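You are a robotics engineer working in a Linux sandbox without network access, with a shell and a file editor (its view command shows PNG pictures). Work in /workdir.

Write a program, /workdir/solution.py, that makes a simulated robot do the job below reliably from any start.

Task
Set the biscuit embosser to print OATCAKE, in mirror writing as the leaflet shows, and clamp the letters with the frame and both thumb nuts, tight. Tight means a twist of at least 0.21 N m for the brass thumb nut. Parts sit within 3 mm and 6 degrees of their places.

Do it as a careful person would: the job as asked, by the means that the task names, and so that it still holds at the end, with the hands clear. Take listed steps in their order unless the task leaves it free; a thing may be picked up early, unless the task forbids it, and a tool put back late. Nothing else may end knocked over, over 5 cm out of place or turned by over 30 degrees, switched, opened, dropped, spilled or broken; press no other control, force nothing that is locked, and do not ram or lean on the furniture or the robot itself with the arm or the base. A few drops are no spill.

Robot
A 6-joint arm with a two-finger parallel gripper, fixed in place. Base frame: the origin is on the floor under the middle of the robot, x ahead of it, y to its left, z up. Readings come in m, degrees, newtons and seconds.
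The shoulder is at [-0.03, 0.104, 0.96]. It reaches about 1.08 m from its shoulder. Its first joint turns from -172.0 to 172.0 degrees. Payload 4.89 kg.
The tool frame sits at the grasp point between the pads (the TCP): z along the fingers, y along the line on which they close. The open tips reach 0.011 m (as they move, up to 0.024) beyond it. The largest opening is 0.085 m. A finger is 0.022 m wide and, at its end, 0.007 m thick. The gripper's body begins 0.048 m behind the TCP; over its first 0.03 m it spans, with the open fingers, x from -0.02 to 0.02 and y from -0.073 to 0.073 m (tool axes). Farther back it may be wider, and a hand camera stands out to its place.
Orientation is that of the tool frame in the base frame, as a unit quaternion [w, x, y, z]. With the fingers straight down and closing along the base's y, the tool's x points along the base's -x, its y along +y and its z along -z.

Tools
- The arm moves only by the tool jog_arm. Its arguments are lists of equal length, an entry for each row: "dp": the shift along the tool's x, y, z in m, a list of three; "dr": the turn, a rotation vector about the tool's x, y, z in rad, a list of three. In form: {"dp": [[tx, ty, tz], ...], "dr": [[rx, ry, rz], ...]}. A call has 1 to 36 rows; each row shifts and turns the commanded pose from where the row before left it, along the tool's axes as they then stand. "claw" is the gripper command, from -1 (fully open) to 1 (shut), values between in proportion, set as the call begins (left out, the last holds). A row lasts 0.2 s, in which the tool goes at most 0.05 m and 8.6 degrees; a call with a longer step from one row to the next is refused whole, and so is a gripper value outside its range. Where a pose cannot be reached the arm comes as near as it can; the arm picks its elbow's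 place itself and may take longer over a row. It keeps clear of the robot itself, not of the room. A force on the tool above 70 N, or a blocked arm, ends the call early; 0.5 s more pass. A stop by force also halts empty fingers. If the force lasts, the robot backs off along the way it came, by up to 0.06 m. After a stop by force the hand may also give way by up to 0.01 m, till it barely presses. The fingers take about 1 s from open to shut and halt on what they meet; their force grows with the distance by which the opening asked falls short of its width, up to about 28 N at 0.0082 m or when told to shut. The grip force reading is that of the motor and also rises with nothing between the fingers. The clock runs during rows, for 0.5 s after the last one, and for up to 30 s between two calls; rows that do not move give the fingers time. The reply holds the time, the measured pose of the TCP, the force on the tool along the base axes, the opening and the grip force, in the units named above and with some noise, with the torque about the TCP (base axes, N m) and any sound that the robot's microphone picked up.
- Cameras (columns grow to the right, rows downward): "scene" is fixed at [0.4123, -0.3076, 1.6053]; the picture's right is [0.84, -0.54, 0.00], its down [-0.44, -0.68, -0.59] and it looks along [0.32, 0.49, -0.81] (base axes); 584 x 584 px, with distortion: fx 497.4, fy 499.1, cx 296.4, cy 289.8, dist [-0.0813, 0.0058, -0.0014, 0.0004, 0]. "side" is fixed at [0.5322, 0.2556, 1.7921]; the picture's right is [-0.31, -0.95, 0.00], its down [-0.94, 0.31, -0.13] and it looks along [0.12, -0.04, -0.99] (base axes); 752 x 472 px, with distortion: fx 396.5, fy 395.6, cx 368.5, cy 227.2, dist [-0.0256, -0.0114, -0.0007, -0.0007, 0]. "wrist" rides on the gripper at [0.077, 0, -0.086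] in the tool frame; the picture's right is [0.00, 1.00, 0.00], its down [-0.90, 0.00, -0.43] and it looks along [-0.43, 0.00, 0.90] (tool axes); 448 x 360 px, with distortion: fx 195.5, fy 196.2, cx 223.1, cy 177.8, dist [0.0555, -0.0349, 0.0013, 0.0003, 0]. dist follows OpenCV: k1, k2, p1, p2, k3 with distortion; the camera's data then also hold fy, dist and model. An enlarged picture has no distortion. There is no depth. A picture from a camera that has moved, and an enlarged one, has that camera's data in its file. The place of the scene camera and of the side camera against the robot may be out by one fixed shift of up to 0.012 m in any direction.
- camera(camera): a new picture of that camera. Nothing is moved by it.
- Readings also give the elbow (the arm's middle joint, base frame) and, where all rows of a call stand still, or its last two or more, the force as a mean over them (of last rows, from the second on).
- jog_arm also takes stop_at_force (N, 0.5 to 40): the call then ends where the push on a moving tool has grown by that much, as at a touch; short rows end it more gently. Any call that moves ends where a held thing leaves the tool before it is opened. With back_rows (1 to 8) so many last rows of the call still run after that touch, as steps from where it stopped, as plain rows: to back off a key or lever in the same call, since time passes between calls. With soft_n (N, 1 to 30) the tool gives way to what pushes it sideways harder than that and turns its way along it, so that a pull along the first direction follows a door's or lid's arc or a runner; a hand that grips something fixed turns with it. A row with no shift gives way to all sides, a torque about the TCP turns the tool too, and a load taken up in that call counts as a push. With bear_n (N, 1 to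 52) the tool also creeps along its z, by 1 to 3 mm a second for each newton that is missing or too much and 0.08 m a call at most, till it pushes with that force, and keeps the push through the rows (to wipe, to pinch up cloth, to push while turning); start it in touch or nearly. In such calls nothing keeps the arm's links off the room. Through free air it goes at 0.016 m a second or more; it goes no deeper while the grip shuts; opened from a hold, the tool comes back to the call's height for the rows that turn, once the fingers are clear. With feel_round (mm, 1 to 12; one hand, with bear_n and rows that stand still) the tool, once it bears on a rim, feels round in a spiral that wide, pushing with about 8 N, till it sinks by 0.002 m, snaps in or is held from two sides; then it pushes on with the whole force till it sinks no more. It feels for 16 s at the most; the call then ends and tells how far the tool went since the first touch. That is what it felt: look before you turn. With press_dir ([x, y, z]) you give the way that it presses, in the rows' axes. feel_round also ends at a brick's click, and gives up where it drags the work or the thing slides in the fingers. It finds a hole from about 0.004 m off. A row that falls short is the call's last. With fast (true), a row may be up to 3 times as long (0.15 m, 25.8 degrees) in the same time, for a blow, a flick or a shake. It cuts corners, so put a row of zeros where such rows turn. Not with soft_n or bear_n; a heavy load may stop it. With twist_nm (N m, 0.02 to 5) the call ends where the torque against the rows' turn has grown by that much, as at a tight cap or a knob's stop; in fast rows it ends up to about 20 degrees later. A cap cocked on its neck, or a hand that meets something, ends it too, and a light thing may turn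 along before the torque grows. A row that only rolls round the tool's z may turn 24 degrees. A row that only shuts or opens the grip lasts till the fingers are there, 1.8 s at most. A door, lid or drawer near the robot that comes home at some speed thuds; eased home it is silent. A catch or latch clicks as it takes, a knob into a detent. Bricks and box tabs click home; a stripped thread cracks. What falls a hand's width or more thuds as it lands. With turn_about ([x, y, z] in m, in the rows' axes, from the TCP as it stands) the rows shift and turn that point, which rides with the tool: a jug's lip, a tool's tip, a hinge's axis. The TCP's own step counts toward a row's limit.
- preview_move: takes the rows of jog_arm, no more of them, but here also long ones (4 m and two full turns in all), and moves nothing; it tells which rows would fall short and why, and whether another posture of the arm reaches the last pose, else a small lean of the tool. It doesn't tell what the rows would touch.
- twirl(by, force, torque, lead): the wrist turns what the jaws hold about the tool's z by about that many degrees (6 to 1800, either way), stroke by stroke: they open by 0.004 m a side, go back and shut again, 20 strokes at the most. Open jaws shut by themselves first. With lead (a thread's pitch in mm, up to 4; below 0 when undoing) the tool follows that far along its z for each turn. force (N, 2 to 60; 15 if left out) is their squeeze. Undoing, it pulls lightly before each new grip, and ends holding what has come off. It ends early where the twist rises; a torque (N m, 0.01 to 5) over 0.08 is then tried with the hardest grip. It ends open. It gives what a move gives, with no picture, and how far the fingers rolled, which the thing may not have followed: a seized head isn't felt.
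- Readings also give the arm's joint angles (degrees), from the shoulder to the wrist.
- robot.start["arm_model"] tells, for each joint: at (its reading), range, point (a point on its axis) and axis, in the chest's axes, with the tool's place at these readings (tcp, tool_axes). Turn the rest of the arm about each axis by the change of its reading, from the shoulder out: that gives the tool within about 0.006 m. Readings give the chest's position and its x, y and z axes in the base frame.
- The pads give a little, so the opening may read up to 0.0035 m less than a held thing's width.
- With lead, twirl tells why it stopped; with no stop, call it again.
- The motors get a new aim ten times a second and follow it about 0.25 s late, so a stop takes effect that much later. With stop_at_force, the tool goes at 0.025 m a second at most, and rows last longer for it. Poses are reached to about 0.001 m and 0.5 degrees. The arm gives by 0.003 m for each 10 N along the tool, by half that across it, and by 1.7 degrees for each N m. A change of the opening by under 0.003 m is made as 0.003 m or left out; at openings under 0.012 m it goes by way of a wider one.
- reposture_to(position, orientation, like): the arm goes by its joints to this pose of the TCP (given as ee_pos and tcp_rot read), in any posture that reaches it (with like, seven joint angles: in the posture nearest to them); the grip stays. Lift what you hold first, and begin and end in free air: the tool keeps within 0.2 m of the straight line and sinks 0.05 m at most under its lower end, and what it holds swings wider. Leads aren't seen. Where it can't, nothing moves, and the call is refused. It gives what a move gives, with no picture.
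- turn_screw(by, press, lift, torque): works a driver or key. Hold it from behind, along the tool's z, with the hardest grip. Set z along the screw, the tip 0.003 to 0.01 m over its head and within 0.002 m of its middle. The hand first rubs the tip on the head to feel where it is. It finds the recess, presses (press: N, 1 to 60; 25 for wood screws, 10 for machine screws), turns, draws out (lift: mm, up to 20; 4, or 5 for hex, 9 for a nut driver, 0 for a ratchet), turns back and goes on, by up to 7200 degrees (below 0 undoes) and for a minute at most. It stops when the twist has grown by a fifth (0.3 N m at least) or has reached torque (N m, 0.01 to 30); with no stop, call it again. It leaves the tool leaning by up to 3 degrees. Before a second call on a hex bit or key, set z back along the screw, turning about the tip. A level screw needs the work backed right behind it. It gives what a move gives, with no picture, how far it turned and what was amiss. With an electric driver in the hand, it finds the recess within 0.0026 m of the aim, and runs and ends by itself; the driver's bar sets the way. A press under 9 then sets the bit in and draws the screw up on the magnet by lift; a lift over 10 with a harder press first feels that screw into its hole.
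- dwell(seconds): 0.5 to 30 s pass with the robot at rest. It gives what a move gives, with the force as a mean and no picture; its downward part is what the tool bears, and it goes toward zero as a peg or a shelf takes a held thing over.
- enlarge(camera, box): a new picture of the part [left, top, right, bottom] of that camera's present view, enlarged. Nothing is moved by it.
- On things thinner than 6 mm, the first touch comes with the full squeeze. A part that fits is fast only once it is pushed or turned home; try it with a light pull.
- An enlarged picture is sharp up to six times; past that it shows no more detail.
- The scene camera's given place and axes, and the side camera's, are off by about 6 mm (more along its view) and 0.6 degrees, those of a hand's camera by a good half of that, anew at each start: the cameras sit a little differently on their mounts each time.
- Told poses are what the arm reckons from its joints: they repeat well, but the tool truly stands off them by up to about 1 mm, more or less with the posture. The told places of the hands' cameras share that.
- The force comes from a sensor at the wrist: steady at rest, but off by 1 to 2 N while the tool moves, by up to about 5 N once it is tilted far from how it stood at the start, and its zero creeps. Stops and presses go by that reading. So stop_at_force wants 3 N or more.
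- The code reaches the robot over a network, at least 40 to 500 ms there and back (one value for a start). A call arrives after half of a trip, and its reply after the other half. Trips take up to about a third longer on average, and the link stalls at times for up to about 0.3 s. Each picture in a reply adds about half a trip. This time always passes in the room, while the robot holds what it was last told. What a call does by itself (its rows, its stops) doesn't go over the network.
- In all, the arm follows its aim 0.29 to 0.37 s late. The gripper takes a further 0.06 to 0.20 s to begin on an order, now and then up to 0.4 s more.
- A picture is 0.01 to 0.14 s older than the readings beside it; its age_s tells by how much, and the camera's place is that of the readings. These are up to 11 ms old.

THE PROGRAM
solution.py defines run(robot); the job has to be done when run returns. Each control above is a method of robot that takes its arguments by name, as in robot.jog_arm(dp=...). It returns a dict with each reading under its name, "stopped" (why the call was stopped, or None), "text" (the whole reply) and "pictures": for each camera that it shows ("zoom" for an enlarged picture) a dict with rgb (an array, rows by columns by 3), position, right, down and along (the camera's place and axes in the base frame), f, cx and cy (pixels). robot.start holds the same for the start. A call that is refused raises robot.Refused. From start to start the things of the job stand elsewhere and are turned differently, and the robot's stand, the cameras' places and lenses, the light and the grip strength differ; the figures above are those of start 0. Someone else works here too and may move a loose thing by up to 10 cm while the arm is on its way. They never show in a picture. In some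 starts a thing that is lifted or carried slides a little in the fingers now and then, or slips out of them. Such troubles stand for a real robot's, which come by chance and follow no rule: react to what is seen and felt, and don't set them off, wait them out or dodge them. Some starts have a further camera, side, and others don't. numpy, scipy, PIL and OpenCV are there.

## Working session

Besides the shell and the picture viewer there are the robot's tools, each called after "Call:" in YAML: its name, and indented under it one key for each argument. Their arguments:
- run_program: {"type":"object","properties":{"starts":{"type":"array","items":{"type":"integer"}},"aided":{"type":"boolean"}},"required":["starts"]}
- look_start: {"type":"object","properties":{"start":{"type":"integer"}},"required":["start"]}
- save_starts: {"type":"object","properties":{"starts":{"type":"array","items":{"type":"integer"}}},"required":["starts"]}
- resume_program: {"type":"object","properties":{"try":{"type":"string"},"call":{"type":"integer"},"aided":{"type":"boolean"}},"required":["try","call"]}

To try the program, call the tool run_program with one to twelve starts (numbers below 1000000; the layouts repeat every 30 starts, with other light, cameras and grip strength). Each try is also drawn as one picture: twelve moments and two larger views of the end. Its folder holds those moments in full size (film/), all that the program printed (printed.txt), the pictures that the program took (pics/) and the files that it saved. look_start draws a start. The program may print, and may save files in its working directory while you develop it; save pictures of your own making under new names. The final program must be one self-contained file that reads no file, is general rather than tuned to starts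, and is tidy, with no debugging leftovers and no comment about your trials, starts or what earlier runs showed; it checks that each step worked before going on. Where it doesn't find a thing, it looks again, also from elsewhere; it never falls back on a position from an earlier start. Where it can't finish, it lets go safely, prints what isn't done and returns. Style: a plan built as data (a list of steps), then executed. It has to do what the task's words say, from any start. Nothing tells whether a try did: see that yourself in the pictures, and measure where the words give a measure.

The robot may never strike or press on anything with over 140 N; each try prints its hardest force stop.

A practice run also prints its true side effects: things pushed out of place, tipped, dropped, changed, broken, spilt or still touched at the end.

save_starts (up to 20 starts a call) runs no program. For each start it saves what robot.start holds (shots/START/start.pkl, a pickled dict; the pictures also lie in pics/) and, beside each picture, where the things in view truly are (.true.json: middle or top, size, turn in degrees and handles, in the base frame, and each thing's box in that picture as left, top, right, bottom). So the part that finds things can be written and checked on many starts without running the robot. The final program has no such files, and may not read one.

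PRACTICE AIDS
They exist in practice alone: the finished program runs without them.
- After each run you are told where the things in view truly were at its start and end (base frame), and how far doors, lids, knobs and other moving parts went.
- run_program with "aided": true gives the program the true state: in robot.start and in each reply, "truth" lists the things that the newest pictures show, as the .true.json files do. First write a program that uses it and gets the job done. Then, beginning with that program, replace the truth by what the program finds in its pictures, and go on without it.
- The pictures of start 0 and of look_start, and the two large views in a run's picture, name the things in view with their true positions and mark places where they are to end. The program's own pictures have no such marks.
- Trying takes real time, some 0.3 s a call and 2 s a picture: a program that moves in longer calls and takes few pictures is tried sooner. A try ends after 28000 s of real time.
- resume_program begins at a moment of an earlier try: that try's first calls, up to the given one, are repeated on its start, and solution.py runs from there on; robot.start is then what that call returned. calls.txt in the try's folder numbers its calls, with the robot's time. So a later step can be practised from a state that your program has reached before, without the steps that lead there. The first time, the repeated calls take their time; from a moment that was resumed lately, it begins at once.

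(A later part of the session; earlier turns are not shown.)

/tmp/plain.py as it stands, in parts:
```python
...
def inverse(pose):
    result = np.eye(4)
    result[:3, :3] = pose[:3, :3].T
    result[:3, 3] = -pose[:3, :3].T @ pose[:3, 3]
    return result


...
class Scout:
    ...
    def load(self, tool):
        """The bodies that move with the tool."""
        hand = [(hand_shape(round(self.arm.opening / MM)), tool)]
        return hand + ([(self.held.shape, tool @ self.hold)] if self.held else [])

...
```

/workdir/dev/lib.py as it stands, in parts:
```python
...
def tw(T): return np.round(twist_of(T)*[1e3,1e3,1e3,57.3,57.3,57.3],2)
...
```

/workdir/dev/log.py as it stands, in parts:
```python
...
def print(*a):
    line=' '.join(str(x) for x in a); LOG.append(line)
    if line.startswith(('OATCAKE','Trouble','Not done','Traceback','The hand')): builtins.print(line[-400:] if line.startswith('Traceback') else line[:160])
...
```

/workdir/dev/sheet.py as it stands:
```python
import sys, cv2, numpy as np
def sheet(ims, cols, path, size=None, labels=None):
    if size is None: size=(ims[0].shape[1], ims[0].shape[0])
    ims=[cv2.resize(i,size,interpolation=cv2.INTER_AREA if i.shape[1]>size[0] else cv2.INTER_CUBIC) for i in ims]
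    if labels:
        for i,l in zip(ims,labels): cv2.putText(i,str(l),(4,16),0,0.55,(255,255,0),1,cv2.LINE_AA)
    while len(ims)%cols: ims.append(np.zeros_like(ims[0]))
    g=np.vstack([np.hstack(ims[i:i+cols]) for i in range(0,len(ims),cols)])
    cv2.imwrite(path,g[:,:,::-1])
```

```bash
cd /workdir && cat src/p8_job.py src/p9_plan.py; cat dev/run.py dev/log.py build.sh
```

```text
# ---------------------------------------------------------------- the job

THREAD_PITCH = 1.3 * MM
THREAD_LENGTH = 7.2 * MM    # a nut slides down its stud to this far above its seat
NEARLY_DOWN = 2.0 * MM
SECTOR = 54 * DEG           # the letters leave the fingers this much room to turn a nut
NUT_OPENING, NUT_SQUEEZE = 0.036, 0.024
SNUG, HARD_TO_TURN, TIGHT = 0.15, 0.25, 0.36    # N m; the task asks for 0.21
TWIST_NOISE = 0.12          # N m; the most by which a single reading is out
ON_STUD = (MM, MM, 0.01, 1e-6, 1e-6, 0.5)
CAUGHT = 2.6    # N; the frame bears on something if its push and its lever at a stud add up to more
# Where a frame that has caught is tried, in the bed's axes: first across the bed, then in two rings.
NUDGES = [radius * MM * heading(np.pi / 2 + 2 * np.pi * i / count)
          for radius, count in ((0, 1), (0.6, 2), (1.2, 6), (2.4, 10)) for i in range(count)]


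def surest(twists):
    """The greatest twist that a series of readings proves: one felt twice running, or once well over the noise."""
    return max(max(twists) - TWIST_NOISE, *map(min, twists, twists[1:] + [0.0]))


class Job(Handler):
    """The steps of the plan.  Each does nothing if its work is already done."""

    # ---- the bed

    def reach_to_spare(self, bed):
        return min(self.linkage.solve(bed @ nut_seat(side) @ shift(Z * 0.08) @ FINGERS_DOWN)[2] for side in (-1, 1))

    def ready_bed(self):
        """Slides the bed a little nearer if the hand could not stand upright over its studs."""
        bench, bed = self.bench, self.bench.bed
        if self.reach_to_spare(bed.pose) > 0.010:
            return
        goal = self.nearer_place(bed)
        way = [(bed.shape, between(bed.pose, goal, share)) for share in (0, 0.33, 0.67, 1)]
        grips = [Grip(turn(X * lean * DEG) @ shift(X * x) @ grip.tool, grip.width, abs(lean) / 3 + abs(x) * 10)
                 for grip, lean, x in product(grip_family((0, 180), 60, 6), (0, -4, 4, -8, 8), (0, -0.04, 0.04))]
        self.clear([(shape, shift(Z * 2 * MM) @ pose) for shape, pose in way[1:]], way)
        for grip, opening in self.ways_to_grip(bed, grips):
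            if bench.hand_room(goal @ grip.tool, opening, bed) > 0:
                self.travel(self.above(bed.pose @ grip.tool, opening), opening)
                self.track_bed(self.views_along(bed))
                self.close_on(bed, grip, opening, grip.width - 0.006)
                self.arm.move(goal @ grip.tool, stride=0.003, stop_at_force=30)
                bench.put_bed(level_pose((*(self.arm.pose @ inverse(grip.tool))[:2, 3], bench.level), yaw_of(goal)))
                self.grip = grip
                self.release()
                self.track_bed(self.bed_views())
                break
        if self.reach_to_spare(bed.pose) < 0.007:
            raise Trouble("the bed is out of reach")

    def nearer_place(self, bed):
        """The least slide and turn that bring the bed within reach and push nothing that must stay."""
        bench, inward = self.bench, -self.linkage.outward(bed.middle)
        raised, movable = shift(Z * 0.006), bench.loose_parts() + bench.fitted() + [bed]
        movable.remove(bench.one("frame"))
        moves = sorted(product(np.arange(0, 0.046, 0.003), np.arange(-24, 25, 4) * DEG),
                       key=lambda move: move[0] + 0.06 * abs(move[1]))
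        for wanted, (slide, angle) in product((0.018, 0.011), moves):
            goal = shift(slide * inward) @ bed.pose @ turn(Z * angle)
            if self.reach_to_spare(goal) > wanted and bench.room((bed.shape, raised @ goal), *movable) > 4 * MM:
                return goal
        raise Trouble("there is no room to bring the bed nearer")

    def track_bed(self, views, play=SLIDING):
        pose, score = self.measure_bed(views, play)
        if score < 0.5:
            raise Trouble("the bed is not where it was")
        self.bench.put_bed(pose)

    def clear(self, bodies, kept_clear=()):
        """Moves loose parts out of the way of the bodies."""
        for thing in self.bench.loose_parts():
            if thing.kind != "frame" and any(separation(body, thing.body) < 1.5 * MM for body in bodies):
                self.restage(thing, kept_clear)

    # ---- fitting the parts

    def take(self, kind, seat):
        """Picks a part of this kind up in a grip that it can be fitted from, by way of other grips if need be."""
        bench = self.bench
        for _ in range(4):
            parts = [thing for thing in bench.loose_parts() if thing.kind == kind]
            if not parts and bench.one("blank"):
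                self.restage(bench.one("blank"))
                continue
            for thing in sorted(parts, key=lambda thing: gap(thing.pose, bench.bed.pose @ seat)[0]):
                ways = self.ways_to_grip(thing, fitting_grips(kind))
                if ways:
                    self.pick(thing, *ways[0])
                    return
            if not parts:
                break
            self.restage(parts[0])
        raise Trouble(f"the {kind} could not be taken")

    def held_seat(self, seat):
        """The seat, turned as the held part's symmetry allows so that the fingers close across the bed."""
        seats = [seat @ spin for spin in spins_of(self.held.kind)]
        seats = [pose for pose in seats if abs((pose @ inverse(self.hold))[1, 1]) > np.cos(7.6 * DEG)] or seats
        return min(seats, key=lambda pose: gap(self.bench.bed.pose @ pose @ inverse(self.hold), self.arm.aim)[1])

    def sight(self, seat):
        """Hovers by the seat, measures the bed and the held part, and gives the tool pose that fits it."""
        bench, thing = self.bench, self.held
        aside = {"frame": 0.05, "nut": 0.015}.get(thing.kind, 0) * -self.linkage.outward(bench.bed.middle)
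        self.travel(shift(aside + Z * 0.018 * (thing.kind == "nut"))
                    @ self.lifted(bench.bed.pose @ seat @ inverse(self.hold)))
        self.check_grip()
        close = self.views_along(thing)
        self.measure_hold(close)
        goal = bench.bed.pose @ seat
        if thing.kind == "frame":
            self.track_bed(self.views_along(bench.bed), LEVEL)
        else:
            close = [self.arm.look(square(goal[:3, 3] + Z * 0.01, 0.045))]
            self.track_bed(close + [self.arm.look(bench.bed.corners)])
        goal = bench.bed.pose @ seat
        if thing.kind == "nut":
            stud, score = fit(SHAPES["stud"], shift((*goal[:2, 3], bench.level + STUD_TOP * MM)), close,
                              [thing.body], (MM, MM, 1e-7, 1e-6, 1e-6, 1e-6), (1.5, 0.8, 0.5))
            goal[:2, 3] = stud[:2, 3] if score > 0.4 else goal[:2, 3]
        tool = goal @ inverse(self.hold)
        overhang = abs((inverse(self.grip.tool) - self.hold)[0, 3])
        if np.pi - tilt_of(tool) > 12 * DEG or (thing.kind in GLYPHS and overhang > 4 * MM):
            raise Trouble(f"the {thing.kind} has slid too far in the fingers")
        return tool

    def hover(self, tool, entry):
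        """Comes down to a little above where the held part begins to enter; tells whether the way was free."""
        self.arm.move(self.lifted(tool), rest=True)
        if self.arm.move(shift(Z * (entry + 0.005)) @ tool, stride=0.005, stop_at_force=6):
            return False
        self.arm.settle(shift(Z * (entry + 0.004)) @ tool)
        return True

    def lower(self, tool, slack, feel):
        """Lowers a block or a nut, and may feel round for its way where it catches."""
        arm = self.arm
        arm.move(shift(-Z * 0.003) @ tool, stride=0.002, stop_at_force=6)
        for push in [dict(bear_n=8)] + [dict(bear_n=5, feel_round=4), dict(bear_n=8)] * 2 * feel:
            self.check_grip()
            if arm.pose[2, 3] - tool[2, 3] < slack:
                return
            arm.rows([STILL] * 4, **push)

    def ease_down(self, tool, entry):
        """Feels the frame past the studs and the blocks in small steps, as a caught end soon swings it in the pads."""
        arm, bed = self.arm, self.bench.bed.pose

        def felt():
            arm.rows([STILL] * 2)
            self.check_grip()
            return np.array([arm.force[2], arm.torque @ bed[:3, 1] / (STUD_X * MM)])

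        zero = felt()
        for height in np.arange(entry - 2 * MM, 11 * MM, -2 * MM):
            for nudged in [shift(bed[:3, :3] @ nudge) @ tool for nudge in NUDGES]:
                stopped = arm.move(shift(Z * height) @ nudged, stop_at_force=12)
                push, lever = felt() - zero
                if not stopped and push + abs(lever) < CAUGHT:
                    tool = nudged
                    break
            else:
                return
        arm.move(shift(-Z * 0.003) @ tool, stride=0.002, stop_at_force=6)

    def fit_part(self, kind, seat, entry, slack=2.5 * MM):
        """Brings a part to its seat, which it begins to enter at this height above it."""
        bench = self.bench
        if bench.at_seat(kind, seat):
            return None
        goal = bench.bed.pose @ seat
        grip = fitting_grips(kind)[0]
        self.clear([(SHAPES[kind], shift(Z * by) @ goal) for by in (0, 0.02)]
                   + [(hand_shape(round(grip.width / MM) + 4), goal @ grip.tool)])
        self.take(kind, seat)
        thing, seat = self.held, self.held_seat(seat)
        for feel in (False, True, True, True):
            tool = self.sight(seat)
            free = self.hover(tool, entry)
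            if free and kind == "frame":
                self.ease_down(tool, entry)
            elif free:
                self.lower(tool, slack, feel)
            self.check_grip()
            miss = (self.arm.pose - tool)[:3, 3]
            if miss[2] < slack:
                thing.seat = seat
                bench.put_bed(shift(miss * (1, 1, 0)) @ bench.bed.pose)
                self.release()
                return thing
            self.arm.move(self.lifted(self.arm.aim), stride=0.01, rest=True)
        raise Trouble(f"the {kind} would not go in")

    def set_block(self, place):
        block = self.fit_part(WORD[place], pocket_seat(place), (POCKET_RIM - POCKET_FLOOR) * MM)
        if block:
            views = self.views_along(block)
            self.track_bed(views + [self.arm.look(self.bench.bed.corners)])
            self.check_seat(block, views)

    def check_letters(self):
        if self.bench.fitted(["frame"]):
            return
        views = self.bed_views()
        self.track_bed(views)
        for block in self.bench.fitted(GLYPHS):
            self.check_seat(block, views)

    def check_seat(self, thing, views):
        if not self.in_place(thing, views):
            thing.seat = None
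            raise Trouble(f"the {thing.kind} does not sit in its place")

    def lay_frame(self):
        frame = self.bench.one("frame")
        if frame.seat is None:
            hand = hand_shape(64), frame.pose @ fitting_grips("frame")[0].tool
            self.clear([hand], [hand, frame.body])
        frame = self.fit_part("frame", FRAME_SEAT, (STUD_TOP - POCKET_FLOOR - FOOT_HEIGHT) * MM, 6.5 * MM)
        if frame:
            self.check_seat(frame, self.views_along(frame))

    # ---- the nuts

    def put_nut(self, side):
        seat = shift(Z * THREAD_LENGTH) @ nut_seat(side)
        self.fit_part("nut", seat, STUD_TOP * MM - seat[2, 3], 4 * MM)

    def stroke_start(self, nut):
        """The tool pose, closing nearly across the bed, from which a nut is turned."""
        tips = self.bench.bed.pose @ shift((*nut.seat[:2, 3], 0.037 + tip_reach(0.029)))
        tools = [tips @ turn(Z * (flip + SECTOR / 2)) @ FINGERS_DOWN for flip in (0, np.pi)]
        return min(tools, key=lambda tool: gap(tool, self.arm.aim)[1] + 9 * (not all(
            self.linkage.reaches(tool @ turn(Z * by)) for by in (0, SECTOR))))

    def measure_nut(self, nut):
        """Looks at a nut on its stud from above; gives its height over its seat."""
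        bench = self.bench
        self.travel(self.above(self.stroke_start(nut), NUT_OPENING), NUT_OPENING)
        views = [self.arm.look(square(nut.middle, 0.035))]
        self.track_bed(views + [self.arm.look(bench.bed.corners)])
        pose, score = max((fit_thing("nut", shift(Z * by * MM) @ nut.pose, views, bench.bodies(nut),
                                     ON_STUD, (3, 1.5, 0.6)) for by in (-3, 0, 3)), key=lambda result: result[1])
        if score < 0.55:
            nut.seat = None
            raise Trouble("a nut is not on its stud")
        nut.seat = inverse(bench.bed.pose) @ pose
        nut.pose = pose
        return nut.seat[2, 3] - nut_seat(1)[2, 3]

    def reach_round(self, nut):
        """Lowers the open fingers round a nut that has just been measured."""
        start = self.stroke_start(nut)
        self.arm.move(start @ shift(-Z * 0.02), rest=True)
        if self.arm.move(start, stride=0.004, stop_at_force=6):
            raise Trouble("the fingers met something beside a nut")
        return start

    def swing_back(self, start):
        """Opens and returns to the start of a stroke."""
        self.arm.roll(rotation_vector(inverse(self.arm.aim) @ start)[2], 23 * DEG, claw=claw_for(NUT_OPENING))
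        if sum(gap(self.arm.aim, start)) > 1e-4:
            self.arm.move(start)

    def run_down(self, side):
        """Spins a nut down to a little above the frame, which one tight nut alone would lever up."""
        nut, stopped = self.bench.at_seat("nut", nut_seat(side)), None
        for _ in range(5):
            height = 0 if nut.twist else self.measure_nut(nut)
            if height < NEARLY_DOWN + (1.5 if stopped else 0.5) * MM:
                return
            start = self.reach_round(nut)
            turns = min((height - NEARLY_DOWN) / THREAD_PITCH, 4)
            for count in range(round(turns * 2 * np.pi / SECTOR)):
                press = dict(bear_n=4) if count < 3 and height > THREAD_LENGTH - 2 * MM else dict(twist_nm=0.13)
                stopped = self.arm.roll(SECTOR, 19 * DEG, claw=claw_for(NUT_SQUEEZE), **press)
                self.swing_back(start)
                if stopped and "twist_nm" in press:
                    break
                nut.seat = shift(-Z * THREAD_PITCH * SECTOR / (2 * np.pi)) @ nut.seat
        raise Trouble("a nut does not run down its stud")

    def turn_until(self, nut, twist):
        """Turns a nut until the wrist, at rest, feels this twist (N m) or long feels no more; gives what it felt."""
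        arm, felt = self.arm, [0.0]

        def enough():
            return surest(felt) >= twist or sum(value > HARD_TO_TURN for value in felt) > 20

        self.measure_nut(nut)
        start = self.reach_round(nut)
        for _ in range(30):
            zero = np.mean([arm.rows([STILL] * 2) or arm.torque[2] for _ in range(2)])
            arm.set_opening(0)
            if nut.twist or felt[-1] > SNUG or arm.roll(SECTOR, 6 * DEG, twist_nm=0.11):
                while rotation_vector(inverse(start) @ arm.aim)[2] < SECTOR and not enough():
                    arm.rows([turn(Z * (2 if max(nut.twist, felt[-1]) >= SNUG else 5) * DEG), STILL, STILL])
                    felt.append(arm.torque[2] - zero)
            self.swing_back(start)
            if enough():
                return surest(felt)
        raise Trouble("a nut does not come tight")

    def touch_down(self, side):
        """Turns the first nut onto the frame and a little back, so that the frame can be drawn down flat."""
        if any(nut.twist for nut in self.bench.fitted(["nut"])):
            return
        self.turn_until(self.bench.at_seat("nut", nut_seat(side)), SNUG)
        start = self.arm.aim
        for _ in range(2):
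            self.swing_back(start @ turn(Z * SECTOR))
            self.arm.roll(-SECTOR, 10 * DEG, claw=1.0)
        self.swing_back(start)

    def tighten(self, side, twist):
        nut = self.bench.at_seat("nut", nut_seat(side))
        if nut.twist < twist:
            nut.twist = self.turn_until(nut, twist)

    # ---- the end

    def check_result(self):
        nuts = self.bench.fitted(["nut"])
        for nut in nuts:
            if self.measure_nut(nut) > NEARLY_DOWN + 0.5 * MM or nut.twist < HARD_TO_TURN:
                nut.twist = 0
                raise Trouble("a nut is not tight on the frame")
        views = self.bed_views()
        self.track_bed(views)
        for thing in self.bench.fitted([*WORD, "frame"]):
            if not self.in_place(thing, views):
                raise Trouble(f"the {thing.kind} is not seen in its place")
        print(f"{WORD} is set and clamped; the nuts took {nuts[0].twist:.2f} and {nuts[1].twist:.2f} N m")

    def stand_clear(self):
        point = self.arm.aim[:3, 3]
        self.travel(shift(0.12 * (Z - self.linkage.outward(point))) @ self.lifted(self.arm.aim))


# ---------------------------------------------------------------- the plan

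TRIES, ALL_TRIES = 7, 22    # for one step and for the whole job


@dataclass(frozen=True)
class Step:
    title: str
    action: str
    arguments: tuple = ()


def make_plan():
    """The leaflet's order: T, A, O, then E, K, A, C, the frame and the two nuts."""
    sides = {1: "right", -1: "left"}
    plan = [Step("bring the bed within reach", "ready_bed")]
    plan += [Step(f"set letter {place + 1}, {WORD[place]}", "set_block", (place,)) for place in (2, 1, 0, 6, 5, 4, 3)]
    plan += [Step("check the letters", "check_letters"), Step("lay the frame over the letters", "lay_frame")]
    for side, name in sides.items():
        plan += [Step(f"put the {name} nut on its stud", "put_nut", (side,)),
                 Step(f"run the {name} nut down", "run_down", (side,))]
    plan += [Step("bring the left nut onto the frame", "touch_down", (-1,))]
    plan += [Step(f"turn the {sides[side]} nut to {twist} N m", "tighten", (side, twist))
             for side, twist in ((1, SNUG), (-1, SNUG), (1, TIGHT), (-1, TIGHT))]
    return plan + [Step("check the result", "check_result")]


def run(robot):
    job, plan = Job(robot), make_plan()
    failures, done = Counter(), 0
    while done < len(plan) and max(failures.values(), default=0) < TRIES and sum(failures.values()) < ALL_TRIES:
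        try:
            job.survey()
            done = 0
            for step in plan:
                getattr(job, step.action)(*step.arguments)
                done += 1
        except (Trouble, robot.Refused) as trouble:
            print(f"Trouble at '{plan[done].title}': {trouble}")
            failures[done] += 1
            job.let_go()
    try:
        job.stand_clear()
    except (Trouble, robot.Refused) as trouble:
        print(f"The hand could not be drawn back: {trouble}")
    for step in plan[done:]:
        print("Not done:", step.title)
import sys; sys.path.insert(0,'/workdir/dev')
from lib import *
class Run:
    def __init__(s,name):
        s.dir=glob.glob('/workdir/runs/'+name)[0]; s.D=pickle.load(open(s.dir+'/dev.pkl','rb')); s.lens=Lens(); s.lens.mount=s.D['mount']; s.lens.gains=s.D['gains']; s.fits=s.D['fits']
    def view(s,i):
        d=dict(s.D['views'][i]); d['rgb']=cv2.imdecode(d['jpg'],1); return load_view(d,s.lens)
    def fit(s,n):
        f=s.fits[n]
        if f.get('prisms'): SHAPES['assembly']=Shape(f['prisms'],2.0,0.5)
        return f['kind'],f['guess'],f['pose'],[s.view(i) for i in f['views']],[(SHAPES[k],p) for k,p in f['others']]
    def pics(s,n,which='pose',pose=None,scale=2):
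        k,g,p,V,O=s.fit(n); p=pose if pose is not None else p if which=='pose' else g
        return [draw_found(v,SHAPES[k],p,O,scale) for v in V]
def save(ims,cols=2,name='/workdir/dev/a.png'):
    h=max(i.shape[0] for i in ims); w=max(i.shape[1] for i in ims); rows=-(-len(ims)//cols)
    S=np.zeros((rows*h,cols*w,3),np.uint8)
    for n,i in enumerate(ims): S[n//cols*h:n//cols*h+i.shape[0],n%cols*w:n%cols*w+i.shape[1]]=i
    cv2.imwrite(name,S[...,::-1])
if __name__=='__main__':
    R=Run(sys.argv[1]); ims=[]
    for a in sys.argv[2:]:
        if a[0]=='v': ims.append(cv2.resize(np.uint8(R.view(int(a[1:])).rgb),None,fx=1.5,fy=1.5))
        elif a[0]=='g': ims+=R.pics(int(a[1:]),'guess',scale=1.5)
        else: ims+=R.pics(int(a),scale=1.5)
    save(ims,2 if len(ims)<5 else 3)


# ======== DEV TAIL
import pickle, time, traceback
import builtins
LOG=[]
def print(*a):
    line=' '.join(str(x) for x in a); LOG.append(line)
    if line.startswith(('OATCAKE','Trouble','Not done','Traceback','The hand')): builtins.print(line[-400:] if line.startswith('Traceback') else line[:160])
np.set_printoptions(suppress=True,linewidth=200)
def show(T): return '%s yaw %.1f tilt %.1f'%(np.round(T[:3,3]*1e3,1), yaw_of(T)/DEG, tilt_of(T)/DEG)
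def tw(T): return np.round(twist_of(T)*[1e3,1e3,1e3,57.3,57.3,57.3],2)
class Spy:
    def __init__(s, robot): s.r=robot; s.start=robot.start; s.Refused=robot.Refused; s.n=0; s.t=0; s.pic=0
    def __getattr__(s, name):
        f=getattr(s.r,name)
        def call(**kw):
            r=f(**kw); s.n+=1; CALLS.append(dict(name=name,kw=kw,**{k:r.get(k) for k in ('t','ee_pos','tcp_rot','wrist_force','ft_torque','gripper_width','gripper_force','stopped','text','joint angles')})); s.t=r.get('t',s.t); s.pic+=name=='enlarge'
            if name!='enlarge' and (r.get('stopped') or 'bear_n' in kw):
                print('     #%d'%s.n,{k:(len(v) if k=='dp' else round(v,2)) for k,v in kw.items() if k!='dr'},'p',np.round(np.array(r['ee_pos'])*1e3,1),'F',r['wrist_force'],'T',r['ft_torque'],'w',r['gripper_width'],str(r.get('stopped'))[:70])
            return r
        return call
SPY=None; CALLS=[]; VIEWS=[]; JOB=None
def say(*a): print('#%d t%.0f v%d'%(SPY.n,SPY.t,len(VIEWS)),*a)
_look=Arm.look
def look(self,points=None):
    v=_look(self,points); v.no=len(VIEWS)
    VIEWS.append(dict(jpg=cv2.imencode('.png',np.clip(v.rgb+.5,0,255).astype(np.uint8))[1],told=v.told,f=v.f,centre=v.centre,tool=v.hand[0][1],opening=round(self.opening/MM),call=SPY.n)); return v
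Arm.look=look
FITS=[]; HS=[]; DEPTH=[0]
def _wrapfit(f,name):
    def g(*a,**k):
        DEPTH[0]+=1
        try: r=f(*a,**k)
        finally: DEPTH[0]-=1
        if DEPTH[0]==1 and name=='fit_thing' and a[3]==(): HS.append(round(float(r[1]),2))
        if DEPTH[0]==0 and name!='identify':
            kind=a[0] if isinstance(a[0],str) else next((n for n,s in SHAPES.items() if s is a[0]),'assembly')
            print('       fit%d'%len(FITS),kind,'v',[v.no for v in a[2]][:3],tw(inverse(a[1])@r[0]),'%.2f'%r[1])
            others=a[3] if len(a)>3 else k.get('others',())
            FITS.append(dict(prisms=a[0].prisms if kind=='assembly' else None,kind=kind,guess=a[1],pose=r[0],score=r[1],views=[v.no for v in a[2]],others=[(next(n for n,s in SHAPES.items() if s is o[0]),o[1]) for o in others],rest=a[4:],kw={x:y for x,y in k.items() if x!='others'}))
        elif DEPTH[0]==0: print('       identify',r[0].kind,show(r[0].pose),'%.2f'%r[1],'v',[v.no for v in a[2]])
        return r
    return g
fit=_wrapfit(fit,'fit'); fit_thing=_wrapfit(fit_thing,'fit_thing'); identify=_wrapfit(identify,'identify')
def _wrap(name):
    f=getattr(Job,name)
    def g(self,*a,**k):
        d=[x.kind if isinstance(x,Thing) else 'grip(c%.1f w%.0f)'%(x.cost,x.width/MM) if isinstance(x,Grip) else round(x,3) if isinstance(x,(int,float)) else x for x in a if isinstance(x,(Thing,Grip,int,float,str))]
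        if name=='measure_hold':
            DEPTH[0]+=1; h=self.hold
            try: r=f(self,*a,**k)
            finally: DEPTH[0]-=1
            say('  hold change',tw(inverse(h)@self.hold),'total',tw(self.grip.tool@self.hold),'v',a[0][0].no,HS[-9:]); HS.clear(); return r
        n0=len(CALLS); say(name,*d); r=f(self,*a,**k)
        if name in('lower','ease_down'): say('  lowered',tw(inverse(a[0])@self.arm.pose))
        if name=='ease_down':
            B=self.bench.bed.pose[:3,:3].T; C=[c for c in CALLS[n0:] if c['name']=='jog_arm' and len(c['kw'])==2]
            for c in C[1:]: print('      probe',np.round(B@(np.array(c['ee_pos'])-a[0][:3,3])*1e3,1),np.round(B@np.subtract(c['wrist_force'],C[0]['wrist_force']),1),np.round(B@np.subtract(c['ft_torque'],C[0]['ft_torque']),2))
        if name=='measure_nut': say('  height %.2f'%(r/MM))
        if name=='tighten': say('  twist',self.arm.torque)
        if name=='survey': print('   level %.1f'%(self.bench.level/MM),[(t.kind,np.round(t.middle*1e3).astype(int).tolist(),round(tilt_of(t.pose)/DEG)) for t in self.bench.things])
        return r
    setattr(Job,name,g)
for _n in 'survey inspect pick restage set_down let_go ready_bed set_block lay_frame put_nut run_down touch_down tighten check_result check_letters ease_down lower measure_hold measure_nut'.split(): _wrap(_n)
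_init=Job.__init__
def init(self,robot):
    global JOB; JOB=self; _init(self,robot)
Job.__init__=init
_run=run
def run(robot):
    global SPY; SPY=Spy(robot)
    try: _run(SPY)
    except Exception: print(traceback.format_exc())
    say('END cpu %.0f'%time.process_time())
    open('log.txt','w').write('\n'.join(LOG)+'\n')
    pickle.dump(dict(calls=CALLS,views=VIEWS,fits=FITS,mount=JOB.arm.lens.mount,gains=JOB.arm.lens.gains,things=[(t.kind,t.pose,t.seat) for t in JOB.bench.things] if JOB.bench else None,board=JOB.bench and JOB.bench.board.pose),open('dev.pkl','wb'))
#!/bin/bash
# usage: build.sh [extra files]; concatenates the sources into solution.py
cd /workdir
if [ $# -eq 0 ]; then cat src/p[0-9]*.py > solution.py; else cat src/p[0-9]*.py "$@" > solution.py; fi
python3 -m py_compile solution.py && wc -l solution.py
```

```bash
cd /workdir && cat runs/028_start105/log.txt | head -50; cat runs/028_start105/printed.txt | tail -30; grep -n "Trouble\|identify\|level" runs/028_start90/log.txt | cut -c1-400 | tail -60
```

```text
#0 t0 v0 survey
       fit0 board v [0] [-0.47  2.74  1.43  0.    0.    0.04] 0.95
       fit1 frame v [1, 2, 3] [-5.7  -5.94  1.04  0.   -0.    0.23] 0.75
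       fit2 frame v [1, 2, 3] [-4.85 -5.11  1.3   0.32  0.    0.19] 0.74
       fit3 board v [6] [-0.19  2.03  1.75  0.   -0.    0.25] 0.97
       fit4 frame v [7, 8, 9] [-7.13 -6.5   0.73  0.   -0.   -0.68] 0.74
       fit5 frame v [7, 8, 9] [-4.72 -4.6   1.38  0.68 -0.05 -0.7 ] 0.70
       fit6 board v [13] [-0.71  1.85  3.1   0.   -0.    0.16] 0.92
       fit7 frame v [14, 15, 16] [-7.89 -4.84  0.53  0.   -0.    0.04] 0.74
       fit8 frame v [14, 15, 16] [-7.22 -4.32  0.72  0.31 -0.03  0.06] 0.72
Trouble at 'bring the bed within reach': not found: the board with the frame on it
#38 t81 v19 let_go
#39 t83 v19 survey
       fit9 board v [19] [-0.28  2.46  1.44  0.    0.   -0.09] 0.97
       fit10 frame v [20, 21, 22] [-6.09 -6.41  0.99  0.    0.    0.15] 0.74
       fit11 frame v [20, 21, 22] [-3.72 -4.3   1.77  0.71  0.02  0.05] 0.71
       fit12 board v [25] [-0.02  1.92  1.83  0.   -0.    0.1 ] 0.96
       fit13 frame v [26, 27, 28] [-7.34 -5.79  0.7   0.   -0.    0.04] 0.73
       fit14 frame v [26, 27, 28] [-4.61 -3.71  1.46  0.76 -0.04  0.09] 0.72
       fit15 board v [32] [-0.63  1.94  2.81  0.   -0.    0.06] 0.95
       fit16 frame v [33, 34, 35] [-7.57 -5.58  0.95  0.   -0.    0.02] 0.72
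       fit17 frame v [33, 34, 35] [-4.98 -3.64  1.65  0.77 -0.06  0.1 ] 0.72
Trouble at 'bring the bed within reach': not found: the board with the frame on it
#77 t164 v38 let_go
#78 t166 v38 survey
       fit18 board v [38] [-0.54  2.11  1.76  0.   -0.    0.04] 0.96
       fit19 frame v [39, 40, 41] [-5.71 -5.98  1.04  0.   -0.    0.15] 0.73
       fit20 frame v [39, 40, 41] [-3.49 -4.28  1.64  0.55 -0.04  0.23] 0.71
       fit21 board v [44] [-0.01  1.76  1.82  0.   -0.    0.1 ] 0.96
       fit22 frame v [45, 46, 47] [-7.65 -7.83  0.91  0.   -0.   -0.51] 0.76
       fit23 frame v [45, 46, 47] [-4.8  -5.53  1.72  0.89 -0.04 -0.54] 0.71
       fit24 board v [51] [-0.61  2.24  2.52  0.   -0.    0.1 ] 0.95
       fit25 frame v [52, 53, 54] [-7.88 -6.75  0.76  0.    0.    0.13] 0.76
       fit26 frame v [52, 53, 54] [-5.47 -4.63  1.51  0.74  0.01  0.08] 0.69
Trouble at 'bring the bed within reach': not found: the board with the frame on it
#116 t247 v57 let_go
#117 t249 v57 survey
       fit27 board v [57] [-0.38  2.91  1.62  0.    0.    0.04] 0.96
       fit28 frame v [58, 59, 60] [-6.11 -6.05  1.38  0.    0.    0.14] 0.75
       fit29 frame v [58, 59, 60] [-3.65 -3.99  2.13  0.76 -0.02  0.09] 0.70
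       fit30 board v [63] [ 0.1   2.04  2.14  0.   -0.   -0.06] 0.96
       fit31 frame v [64, 65, 66] [-7.52 -6.92  0.38  0.    0.    0.08] 0.76
       fit32 frame v [64, 65, 66] [-4.79 -4.57  1.28  0.72  0.03  0.02] 0.69
       fit33 board v [70] [-0.52  1.56  3.15  0.   -0.    0.03] 0.95
       fit34 frame v [71, 72, 73] [-8.39 -6.9  -0.11  0.   -0.    0.14] 0.77
       fit35 frame v [71, 72, 73] [-4.74 -3.91  0.92  0.96 -0.01  0.14] 0.72
Trouble at 'bring the bed within reach': not found: the board with the frame on it
#155 t330 v76 let_go
#156 t332 v76 survey
       fit36 board v [76] [-0.04  2.51  1.66  0.   -0.   -0.1 ] 0.96
Trouble at 'bring the bed within reach': not found: the board with the frame on it
Trouble at 'bring the bed within reach': not found: the board with the frame on it
Trouble at 'bring the bed within reach': not found: the board with the frame on it
Trouble at 'bring the bed within reach': not found: the board with the frame on it
Trouble at 'bring the bed within reach': not found: the board with the frame on it
Trouble at 'bring the bed within reach': not found: the board with the frame on it
Trouble at 'bring the bed within reach': not found: the board with the frame on it
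Not done: bring the bed within reach
Not done: set letter 3, T
Not done: set letter 2, A
Not done: set letter 1, O
Not done: set letter 7, E
Not done: set letter 6, K
Not done: set letter 5, A
Not done: set letter 4, C
Not done: check the letters
Not done: lay the frame over the letters
Not done: put the right nut on its stud
Not done: run the right nut down
Not done: put the left nut on its stud
Not done: run the left nut down
Not done: bring the left nut onto the frame
Not done: turn the right nut to 0.15 N m
Not done: turn the left nut to 0.15 N m
Not done: turn the right nut to 0.36 N m
Not done: turn the left nut to 0.36 N m
Not done: check the result
7:       identify E [797.3 118.  749.8] yaw -85.6 tilt 0.0 0.91 v [12]
8:       identify R [903.7 470.5 749.8] yaw -93.8 tilt 0.0 0.87 v [10, 11]
9:       identify K [672.7 410.4 749.8] yaw -98.7 tilt 0.0 0.87 v [8, 9]
11:       identify K [672.7 410.7 750. ] yaw -98.2 tilt 0.1 0.91 v [16, 17, 18, 19]
13:       identify A [ 907.7 -113.3  749.8] yaw -167.5 tilt 0.0 0.88 v [13]
14:       identify A [693.4 -49.6 749.8] yaw 43.1 tilt 0.0 0.92 v [6, 7]
15:       identify O [933.2 275.8 749.8] yaw 93.5 tilt 0.0 0.89 v [11]
16:       identify L [814.7   0.8 749.8] yaw -80.8 tilt 0.0 0.93 v [12]
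17:       identify C [954.5 108.4 749.8] yaw 10.2 tilt 0.0 0.85 v [12]
18:       identify T [968.7 429.6 749.8] yaw 74.3 tilt 0.0 0.88 v [10, 11]
19:       identify nut [ 652.8 -113.6  739.8] yaw -9.8 tilt 0.0 0.94 v [6]
21:       identify nut [ 657.2 -114.   742.6] yaw 18.5 tilt 17.8 0.94 v [20, 21, 22, 23]
22:       identify nut [652.4 493.6 739.8] yaw 3.7 tilt 0.0 0.60 v [8, 9]
24:       identify nut [656.5 493.9 742.6] yaw 8.2 tilt 18.1 0.94 v [24, 25, 26, 27]
25:   level 749.8 [('frame', [724, 201, 767], 0), ('bed', [865, 201, 774], 0), ('E', [797, 118, 765], 0), ('R', [904, 471, 765], 0), ('K', [673, 411, 765], 0), ('A', [908, -113, 765], 0), ('A', [693, -50, 765], 0), ('O', [933, 276, 765], 0), ('L', [815, 1, 765], 0), ('C', [955, 108, 765], 0), ('T', [969, 430, 765], 0), ('nut', [655, -114, 750], 18), ('nut', [654, 494, 750], 18)]
179:Trouble at 'put the left nut on its stud': the nut has slipped from the fingers
188:       identify R [903.8 470.7 749.8] yaw -93.7 tilt 0.0 0.89 v [108, 109]
189:       identify L [814.5   0.6 749.8] yaw -81.0 tilt 0.0 0.93 v [110]
190:       identify nut [713.5 523.5 749.8] yaw 5.8 tilt 0.0 0.37 v [107]
192:       identify nut [705.2 514.9 764. ] yaw -6.2 tilt 90.1 0.94 v [114, 115, 116, 117]
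193:   level 749.8 [('frame', [864, 201, 775], 0), ('bed', [864, 201, 774], 0), ('E', [864, 279, 777], 0), ('K', [864, 253, 777], 0), ('A', [864, 227, 777], 0), ('A', [864, 149, 777], 0), ('C', [864, 201, 777], 0), ('nut', [864, 89, 788], 0), ('T', [864, 175, 777], 0), ('O', [864, 123, 777], 0), ('R', [904, 471, 765], 0), ('L', [815, 1, 765], 0), ('nut', [706, 523, 764], 90)]
214:Trouble at 'put the left nut on its stud': there is no way to take hold of the nut
222:       identify R [903.7 470.7 749.8] yaw -93.7 tilt 0.0 0.86 v [124, 125]
223:       identify L [814.5   0.8 749.8] yaw -81.0 tilt 0.0 0.92 v [126]
224:       identify nut [714.4 524.3 765.8] yaw -4.6 tilt 180.0 0.30 v [122, 123]
226:       identify nut [705.1 514.9 764.1] yaw -6.2 tilt 90.1 0.94 v [130, 131, 132, 133]
227:   level 749.8 [('frame', [864, 201, 775], 0), ('bed', [864, 201, 774], 0), ('E', [864, 279, 777], 0), ('K', [864, 253, 777], 0), ('A', [864, 227, 777], 0), ('A', [864, 149, 777], 0), ('C', [864, 201, 777], 0), ('nut', [864, 89, 788], 0), ('T', [864, 175, 777], 0), ('O', [864, 123, 777], 0), ('R', [904, 471, 765], 0), ('L', [815, 1, 765], 0), ('nut', [706, 523, 764], 90)]
248:Trouble at 'put the left nut on its stud': there is no way to take hold of the nut
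256:       identify R [903.8 470.6 749.8] yaw -93.7 tilt 0.0 0.88 v [140, 141]
257:       identify L [814.7   0.7 749.8] yaw -80.8 tilt 0.0 0.93 v [142]
258:       identify nut [715.1 523.2 765.8] yaw 2.7 tilt 180.0 0.27 v [139]
260:       identify nut [705.2 515.  764. ] yaw -6.2 tilt 90.0 0.94 v [146, 147, 148, 149]
261:   level 749.8 [('frame', [864, 201, 775], 0), ('bed', [864, 201, 774], 0), ('E', [864, 279, 777], 0), ('K', [864, 253, 777], 0), ('A', [864, 227, 777], 0), ('A', [864, 149, 777], 0), ('C', [864, 201, 777], 0), ('nut', [864, 89, 788], 0), ('T', [864, 175, 777], 0), ('O', [864, 123, 777], 0), ('R', [904, 471, 765], 0), ('L', [815, 1, 765], 0), ('nut', [706, 523, 764], 90)]
282:Trouble at 'put the left nut on its stud': there is no way to take hold of the nut
290:       identify R [903.8 470.7 749.8] yaw -93.7 tilt 0.0 0.88 v [156, 157]
291:       identify L [814.7   0.8 749.8] yaw -80.8 tilt 0.0 0.93 v [158]
292:       identify nut [715.4 522.3 765.8] yaw -2.2 tilt 180.0 0.37 v [155]
294:       identify nut [705.2 514.9 764.1] yaw -6.3 tilt 90.1 0.93 v [162, 163, 164, 165]
295:   level 749.8 [('frame', [864, 201, 775], 0), ('bed', [864, 201, 774], 0), ('E', [864, 279, 777], 0), ('K', [864, 253, 777], 0), ('A', [864, 227, 777], 0), ('A', [864, 149, 777], 0), ('C', [864, 201, 777], 0), ('nut', [864, 89, 788], 0), ('T', [864, 175, 777], 0), ('O', [864, 123, 777], 0), ('R', [904, 471, 765], 0), ('L', [815, 1, 765], 0), ('nut', [706, 523, 764], 90)]
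316:Trouble at 'put the left nut on its stud': there is no way to take hold of the nut
324:       identify R [903.8 470.6 749.8] yaw -93.6 tilt 0.0 0.88 v [172, 173]
325:       identify L [814.7   0.7 749.8] yaw -80.9 tilt 0.0 0.92 v [174]
326:       identify nut [714.3 523.  765.8] yaw -11.4 tilt 180.0 0.33 v [171]
328:       identify nut [705.2 515.  764. ] yaw -6.2 tilt 90.0 0.94 v [178, 179, 180, 181]
329:   level 749.8 [('frame', [864, 201, 775], 0), ('bed', [864, 201, 774], 0), ('E', [864, 279, 777], 0), ('K', [864, 253, 777], 0), ('A', [864, 227, 777], 0), ('A', [864, 149, 777], 0), ('C', [864, 201, 777], 0), ('nut', [864, 89, 788], 0), ('T', [864, 175, 777], 0), ('O', [864, 123, 777], 0), ('R', [904, 471, 765], 0), ('L', [815, 1, 765], 0), ('nut', [706, 523, 764], 90)]
350:Trouble at 'put the left nut on its stud': there is no way to take hold of the nut
358:       identify R [903.8 470.8 749.8] yaw -93.9 tilt 0.0 0.87 v [188, 189]
359:       identify L [814.5   0.7 749.8] yaw -81.0 tilt 0.0 0.92 v [190]
360:       identify nut [715.8 522.4 765.8] yaw -0.2 tilt 180.0 0.38 v [187]
362:       identify nut [705.3 515.  764. ] yaw -6.2 tilt 90.1 0.94 v [194, 195, 196, 197]
363:   level 749.8 [('frame', [864, 201, 775], 0), ('bed', [864, 201, 774], 0), ('E', [864, 279, 777], 0), ('K', [864, 253, 777], 0), ('A', [864, 227, 777], 0), ('A', [864, 149, 777], 0), ('C', [864, 201, 777], 0), ('nut', [864, 89, 788], 0), ('T', [864, 175, 777], 0), ('O', [864, 123, 777], 0), ('R', [904, 471, 765], 0), ('L', [814, 1, 765], 0), ('nut', [706, 523, 764], 90)]
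384:Trouble at 'put the left nut on its stud': there is no way to take hold of the nut
```

```bash
cd /workdir/dev && cat lib.py; cat > mounts.py <<'E'
from run import *
import glob
for d in sorted(glob.glob('/workdir/runs/02[4-9]_*')):
    try: D=pickle.load(open(d+'/dev.pkl','rb'))
    except Exception as e: continue
    f=[x for x in D['fits'] if x['kw'].get('calibrate')]
    print(d[-13:],tw(D['mount']),[round(x['score'],2) for x in f][:4], tw(inverse(f[0]['guess'])@f[0]['pose']))
E
python3 mounts.py
```

```text
import glob
for _f in sorted(glob.glob('/workdir/src/p[0-9]*.py')):
    exec(compile(open(_f).read(), _f, 'exec'))
import pickle, time, json
from sheet import sheet
def draw(view, shape, pose, others=(), scale=2):
    im = cv2.resize(np.clip(view.rgb,0,255).astype(np.uint8), None, fx=scale, fy=scale, interpolation=cv2.INTER_CUBIC)
    o = Outline(view, shape, pose, others)
    if len(o.points):
        for (u,v),w in zip(view.project(apply(pose,o.points)), o.weights):
            cv2.circle(im, (int(((u+.5)*scale-.5)*16), int(((v+.5)*scale-.5)*16)), 14, (0,255,0) if w>0.5 else (255,0,255), -1, cv2.LINE_AA, 4)
    return im
def show(T): return '%s yaw %.2f tilt %.2f'%(np.round(T[:3,3]*1e3,2), yaw_of(T)/DEG, tilt_of(T)/DEG)
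def load_view(d,lens,opening=None):
    v=View(dict(f=d['f'],cx=d['centre'][0],cy=d['centre'][1],rgb=d['rgb']),d['told'],lens,(hand_shape(opening or d.get('opening',85)),d['tool']))
    v.rgb=d['rgb'].astype(np.float32); return v
def tw(T): return np.round(twist_of(T)*[1e3,1e3,1e3,57.3,57.3,57.3],2)
def draw_found(view,shape,pose,others=(),scale=2,gamma=0.6):
    im=cv2.resize((255*(np.clip(view.rgb,0,255)/255)**gamma).astype(np.uint8),None,fx=scale,fy=scale,interpolation=cv2.INTER_CUBIC)
    o=Outline(view,shape,pose,others)
    if len(o.points):
        o.search(pose,0.5*MM); m=o.residuals(pose)[0]
        allowed=max(1.0,0.3*MM/np.median(view.pixel_size(apply(pose,o.points))))
        for (u,v),t,mm in zip(view.project(apply(pose,o.points)),o.trust,m):
            cv2.circle(im,(int(((u+.5)*scale-.5)*16),int(((v+.5)*scale-.5)*16)),24,(0,255,0) if t>0.5 and abs(mm)<allowed else (255,255,0) if t>0.5 else (0,120,255),-1,cv2.LINE_AA,4)
    return im
s/024_start63 [-0.38  1.96 -6.79 -0.26 -0.09  0.21] [np.float64(0.98)] [ 0.72 -0.32  9.68 -0.    0.   -0.42]
s/024_start64 [-0.87 -1.52  4.77  0.21  0.14  0.2 ] [np.float64(0.91)] [-2.52 -0.98 -2.47 -0.   -0.   -0.13]
s/024_start69 [ 1.71 -0.63 -2.16 -0.   -0.01 -0.13] [np.float64(0.99)] [-2.77 -2.24  2.39 -0.    0.    0.04]
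s/024_start71 [-0.74 -4.26  2.63  0.15 -0.14  0.22] [np.float64(0.97)] [ 0.2  -1.91 -4.35  0.    0.   -0.28]
s/024_start72 [ 2.15e+00  7.60e-01 -1.17e+01  5.00e-02 -1.00e-02 -1.60e-01] [np.float64(0.92)] [-0.32 -5.18 12.66 -0.    0.   -0.4 ]
s/024_start77 [-0.5  -2.35  1.42  0.03 -0.05 -0.32] [np.float64(0.99)] [ 1.49 -2.07 -2.48 -0.    0.    0.25]
s/025_start72 [ 2.19e+00  7.30e-01 -1.16e+01  5.00e-02 -1.00e-02 -1.60e-01] [np.float64(0.92)] [-1.14 -6.09 12.61 -0.    0.    0.71]
s/025_start78 [ 0.34  0.93 -3.18 -0.1   0.09 -0.33] [np.float64(0.97)] [-0.31  0.24  4.35 -0.    0.    0.25]
s/025_start79 [  2.53  -0.41 -10.22   0.2   -0.17  -0.08] [np.float64(0.96)] [-1.83 -8.21  6.21 -0.   -0.    0.05]
s/025_start82 [-2.89 -1.67 -4.12 -0.23 -0.1   0.5 ] [np.float64(1.0)] [ 2.19 -2.27  5.02 -0.   -0.   -0.55]
s/025_start83 [-3.33  2.44 -5.56  0.24 -0.01  0.04] [np.float64(0.96)] [ 4.32 -4.04  5.73 -0.    0.    0.01]
s/025_start84 [ 0.47 -0.63  2.59 -0.08  0.16 -0.29] [np.float64(0.99)] [-1.52  2.39 -0.45 -0.    0.    0.19]
s/025_start86 [-0.74  2.41  0.57 -0.09 -0.33 -0.23] [np.float64(0.9)] [ 4.12  2.91  2.44 -0.    0.   -0.04]
s/025_start87 [-1.76  1.77  5.71 -0.24 -0.17  0.36] [np.float64(0.97)] [ 0.55  5.76 -2.1  -0.   -0.   -0.46]
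/026_start100 [-1.59 -0.9  -4.3  -0.38 -0.22 -0.2 ] [np.float64(0.91)] [ 3.93 -0.77  5.08 -0.    0.   -0.  ]
/026_start101 [-1.35  0.01 -2.6   0.28  0.21 -0.32] [np.float64(0.98)] [-0.6  -3.01  0.54 -0.    0.    0.2 ]
/026_start104 [-4.01 -0.93 -8.9  -0.22  0.52 -0.04] [np.float64(0.96)] [-1.98 -6.13 11.15 -0.   -0.    0.25]
/026_start107 [-1.02  1.13 -4.56 -0.09 -0.02 -0.1 ] [np.float64(0.98)] [ 1.75 -1.56  6.3  -0.    0.   -0.02]
s/026_start79 [  2.53  -0.42 -10.12   0.2   -0.18  -0.07] [np.float64(0.97)] [-1.88 -8.12  6.25 -0.   -0.    0.04]
s/026_start86 [-0.79  2.42  0.54 -0.1  -0.33 -0.25] [np.float64(0.9)] [ 4.26  2.88  2.43 -0.    0.   -0.02]
s/026_start92 [-3.18  4.49 -2.99  0.08  0.23 -0.17] [np.float64(0.98)] [0.87 1.61 4.89 0.   0.   0.18]
s/026_start93 [ 1.38  5.48 -4.65 -0.12 -0.01 -0.31] [np.float64(0.95)] [-2.84  2.04 10.73 -0.    0.    0.23]
s/026_start94 [ 1.72 -2.13  2.22 -0.07 -0.25  0.18] [np.float64(0.96)] [-0.64  1.17 -0.85 -0.   -0.   -0.35]
s/026_start95 [-0.8   0.84  3.33  0.06  0.09 -0.07] [np.float64(0.93)] [ 0.1   2.57 -1.39  0.    0.    0.06]
s/026_start97 [ 0.7  -0.51  2.93 -0.1  -0.2  -0.3 ] [np.float64(0.97)] [ 1.25  2.48 -2.17 -0.    0.    0.12]
s/026_start98 [ 1.81 -0.64 -0.52 -0.25  0.14  0.19] [np.float64(0.95)] [-5.03  1.21  3.03  0.   -0.   -0.17]
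/028_start102 [ 1.11  2.02 -1.69 -0.11 -0.16  0.03] [np.float64(0.97)] [-0.44  1.45  4.87 -0.    0.   -0.19]
/028_start103 [-0.25  5.78 -4.22 -0.15  0.18  0.07] [np.float64(0.95)] [-2.08  3.52  9.41 -0.    0.   -0.09]
/028_start105 [0. 0. 0. 0. 0. 0.] [np.float64(0.75), np.float64(0.74), np.float64(0.74), np.float64(0.7)] [-5.7  -5.94  1.04  0.   -0.    0.23]
/028_start106 [-1.12 -0.04  1.57  0.08 -0.21 -0.28] [np.float64(0.99)] [ 2.51  1.27 -1.87 -0.    0.    0.16]
/028_start107 [-0.96  1.14 -4.51 -0.08 -0.03 -0.08] [np.float64(0.98)] [ 1.71 -1.55  6.32 -0.    0.   -0.03]
/028_start108 [ 0.07 -1.38 -3.09  0.17 -0.15 -0.48] [np.float64(0.98)] [ 1.8  -3.58  2.36 -0.    0.    0.33]
/028_start110 [ 0.53  4.22 -8.82 -0.05 -0.12 -0.03] [np.float64(0.95)] [-0.35 -1.94 11.84 -0.    0.    0.02]
s/028_start47 [-1.37  0.21 -3.01 -0.06 -0.19 -0.26] [np.float64(0.95)] [ 3.97 -0.82  3.88 -0.    0.    0.11]
s/028_start90 [ 0.93  2.02 -2.39 -0.07  0.17 -0.18] [np.float64(0.96)] [-1.48 -0.35  5.54 -0.    0.    0.78]
s/028_start91 [ 1.17  3.27 -4.29 -0.33  0.04 -0.36] [np.float64(0.94)] [-0.12  1.29  8.16 -0.    0.    0.28]
s/028_start96 [-1.22 -2.1  -6.52  0.45 -0.15 -0.18] [np.float64(0.95)] [  2.38 -10.64   2.07  -0.     0.     0.14]
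s/028_start99 [ 0.39 -2.48  3.01  0.12  0.19 -0.29] [np.float64(0.97)] [-2.62 -0.02 -2.67  0.    0.    0.25]
```

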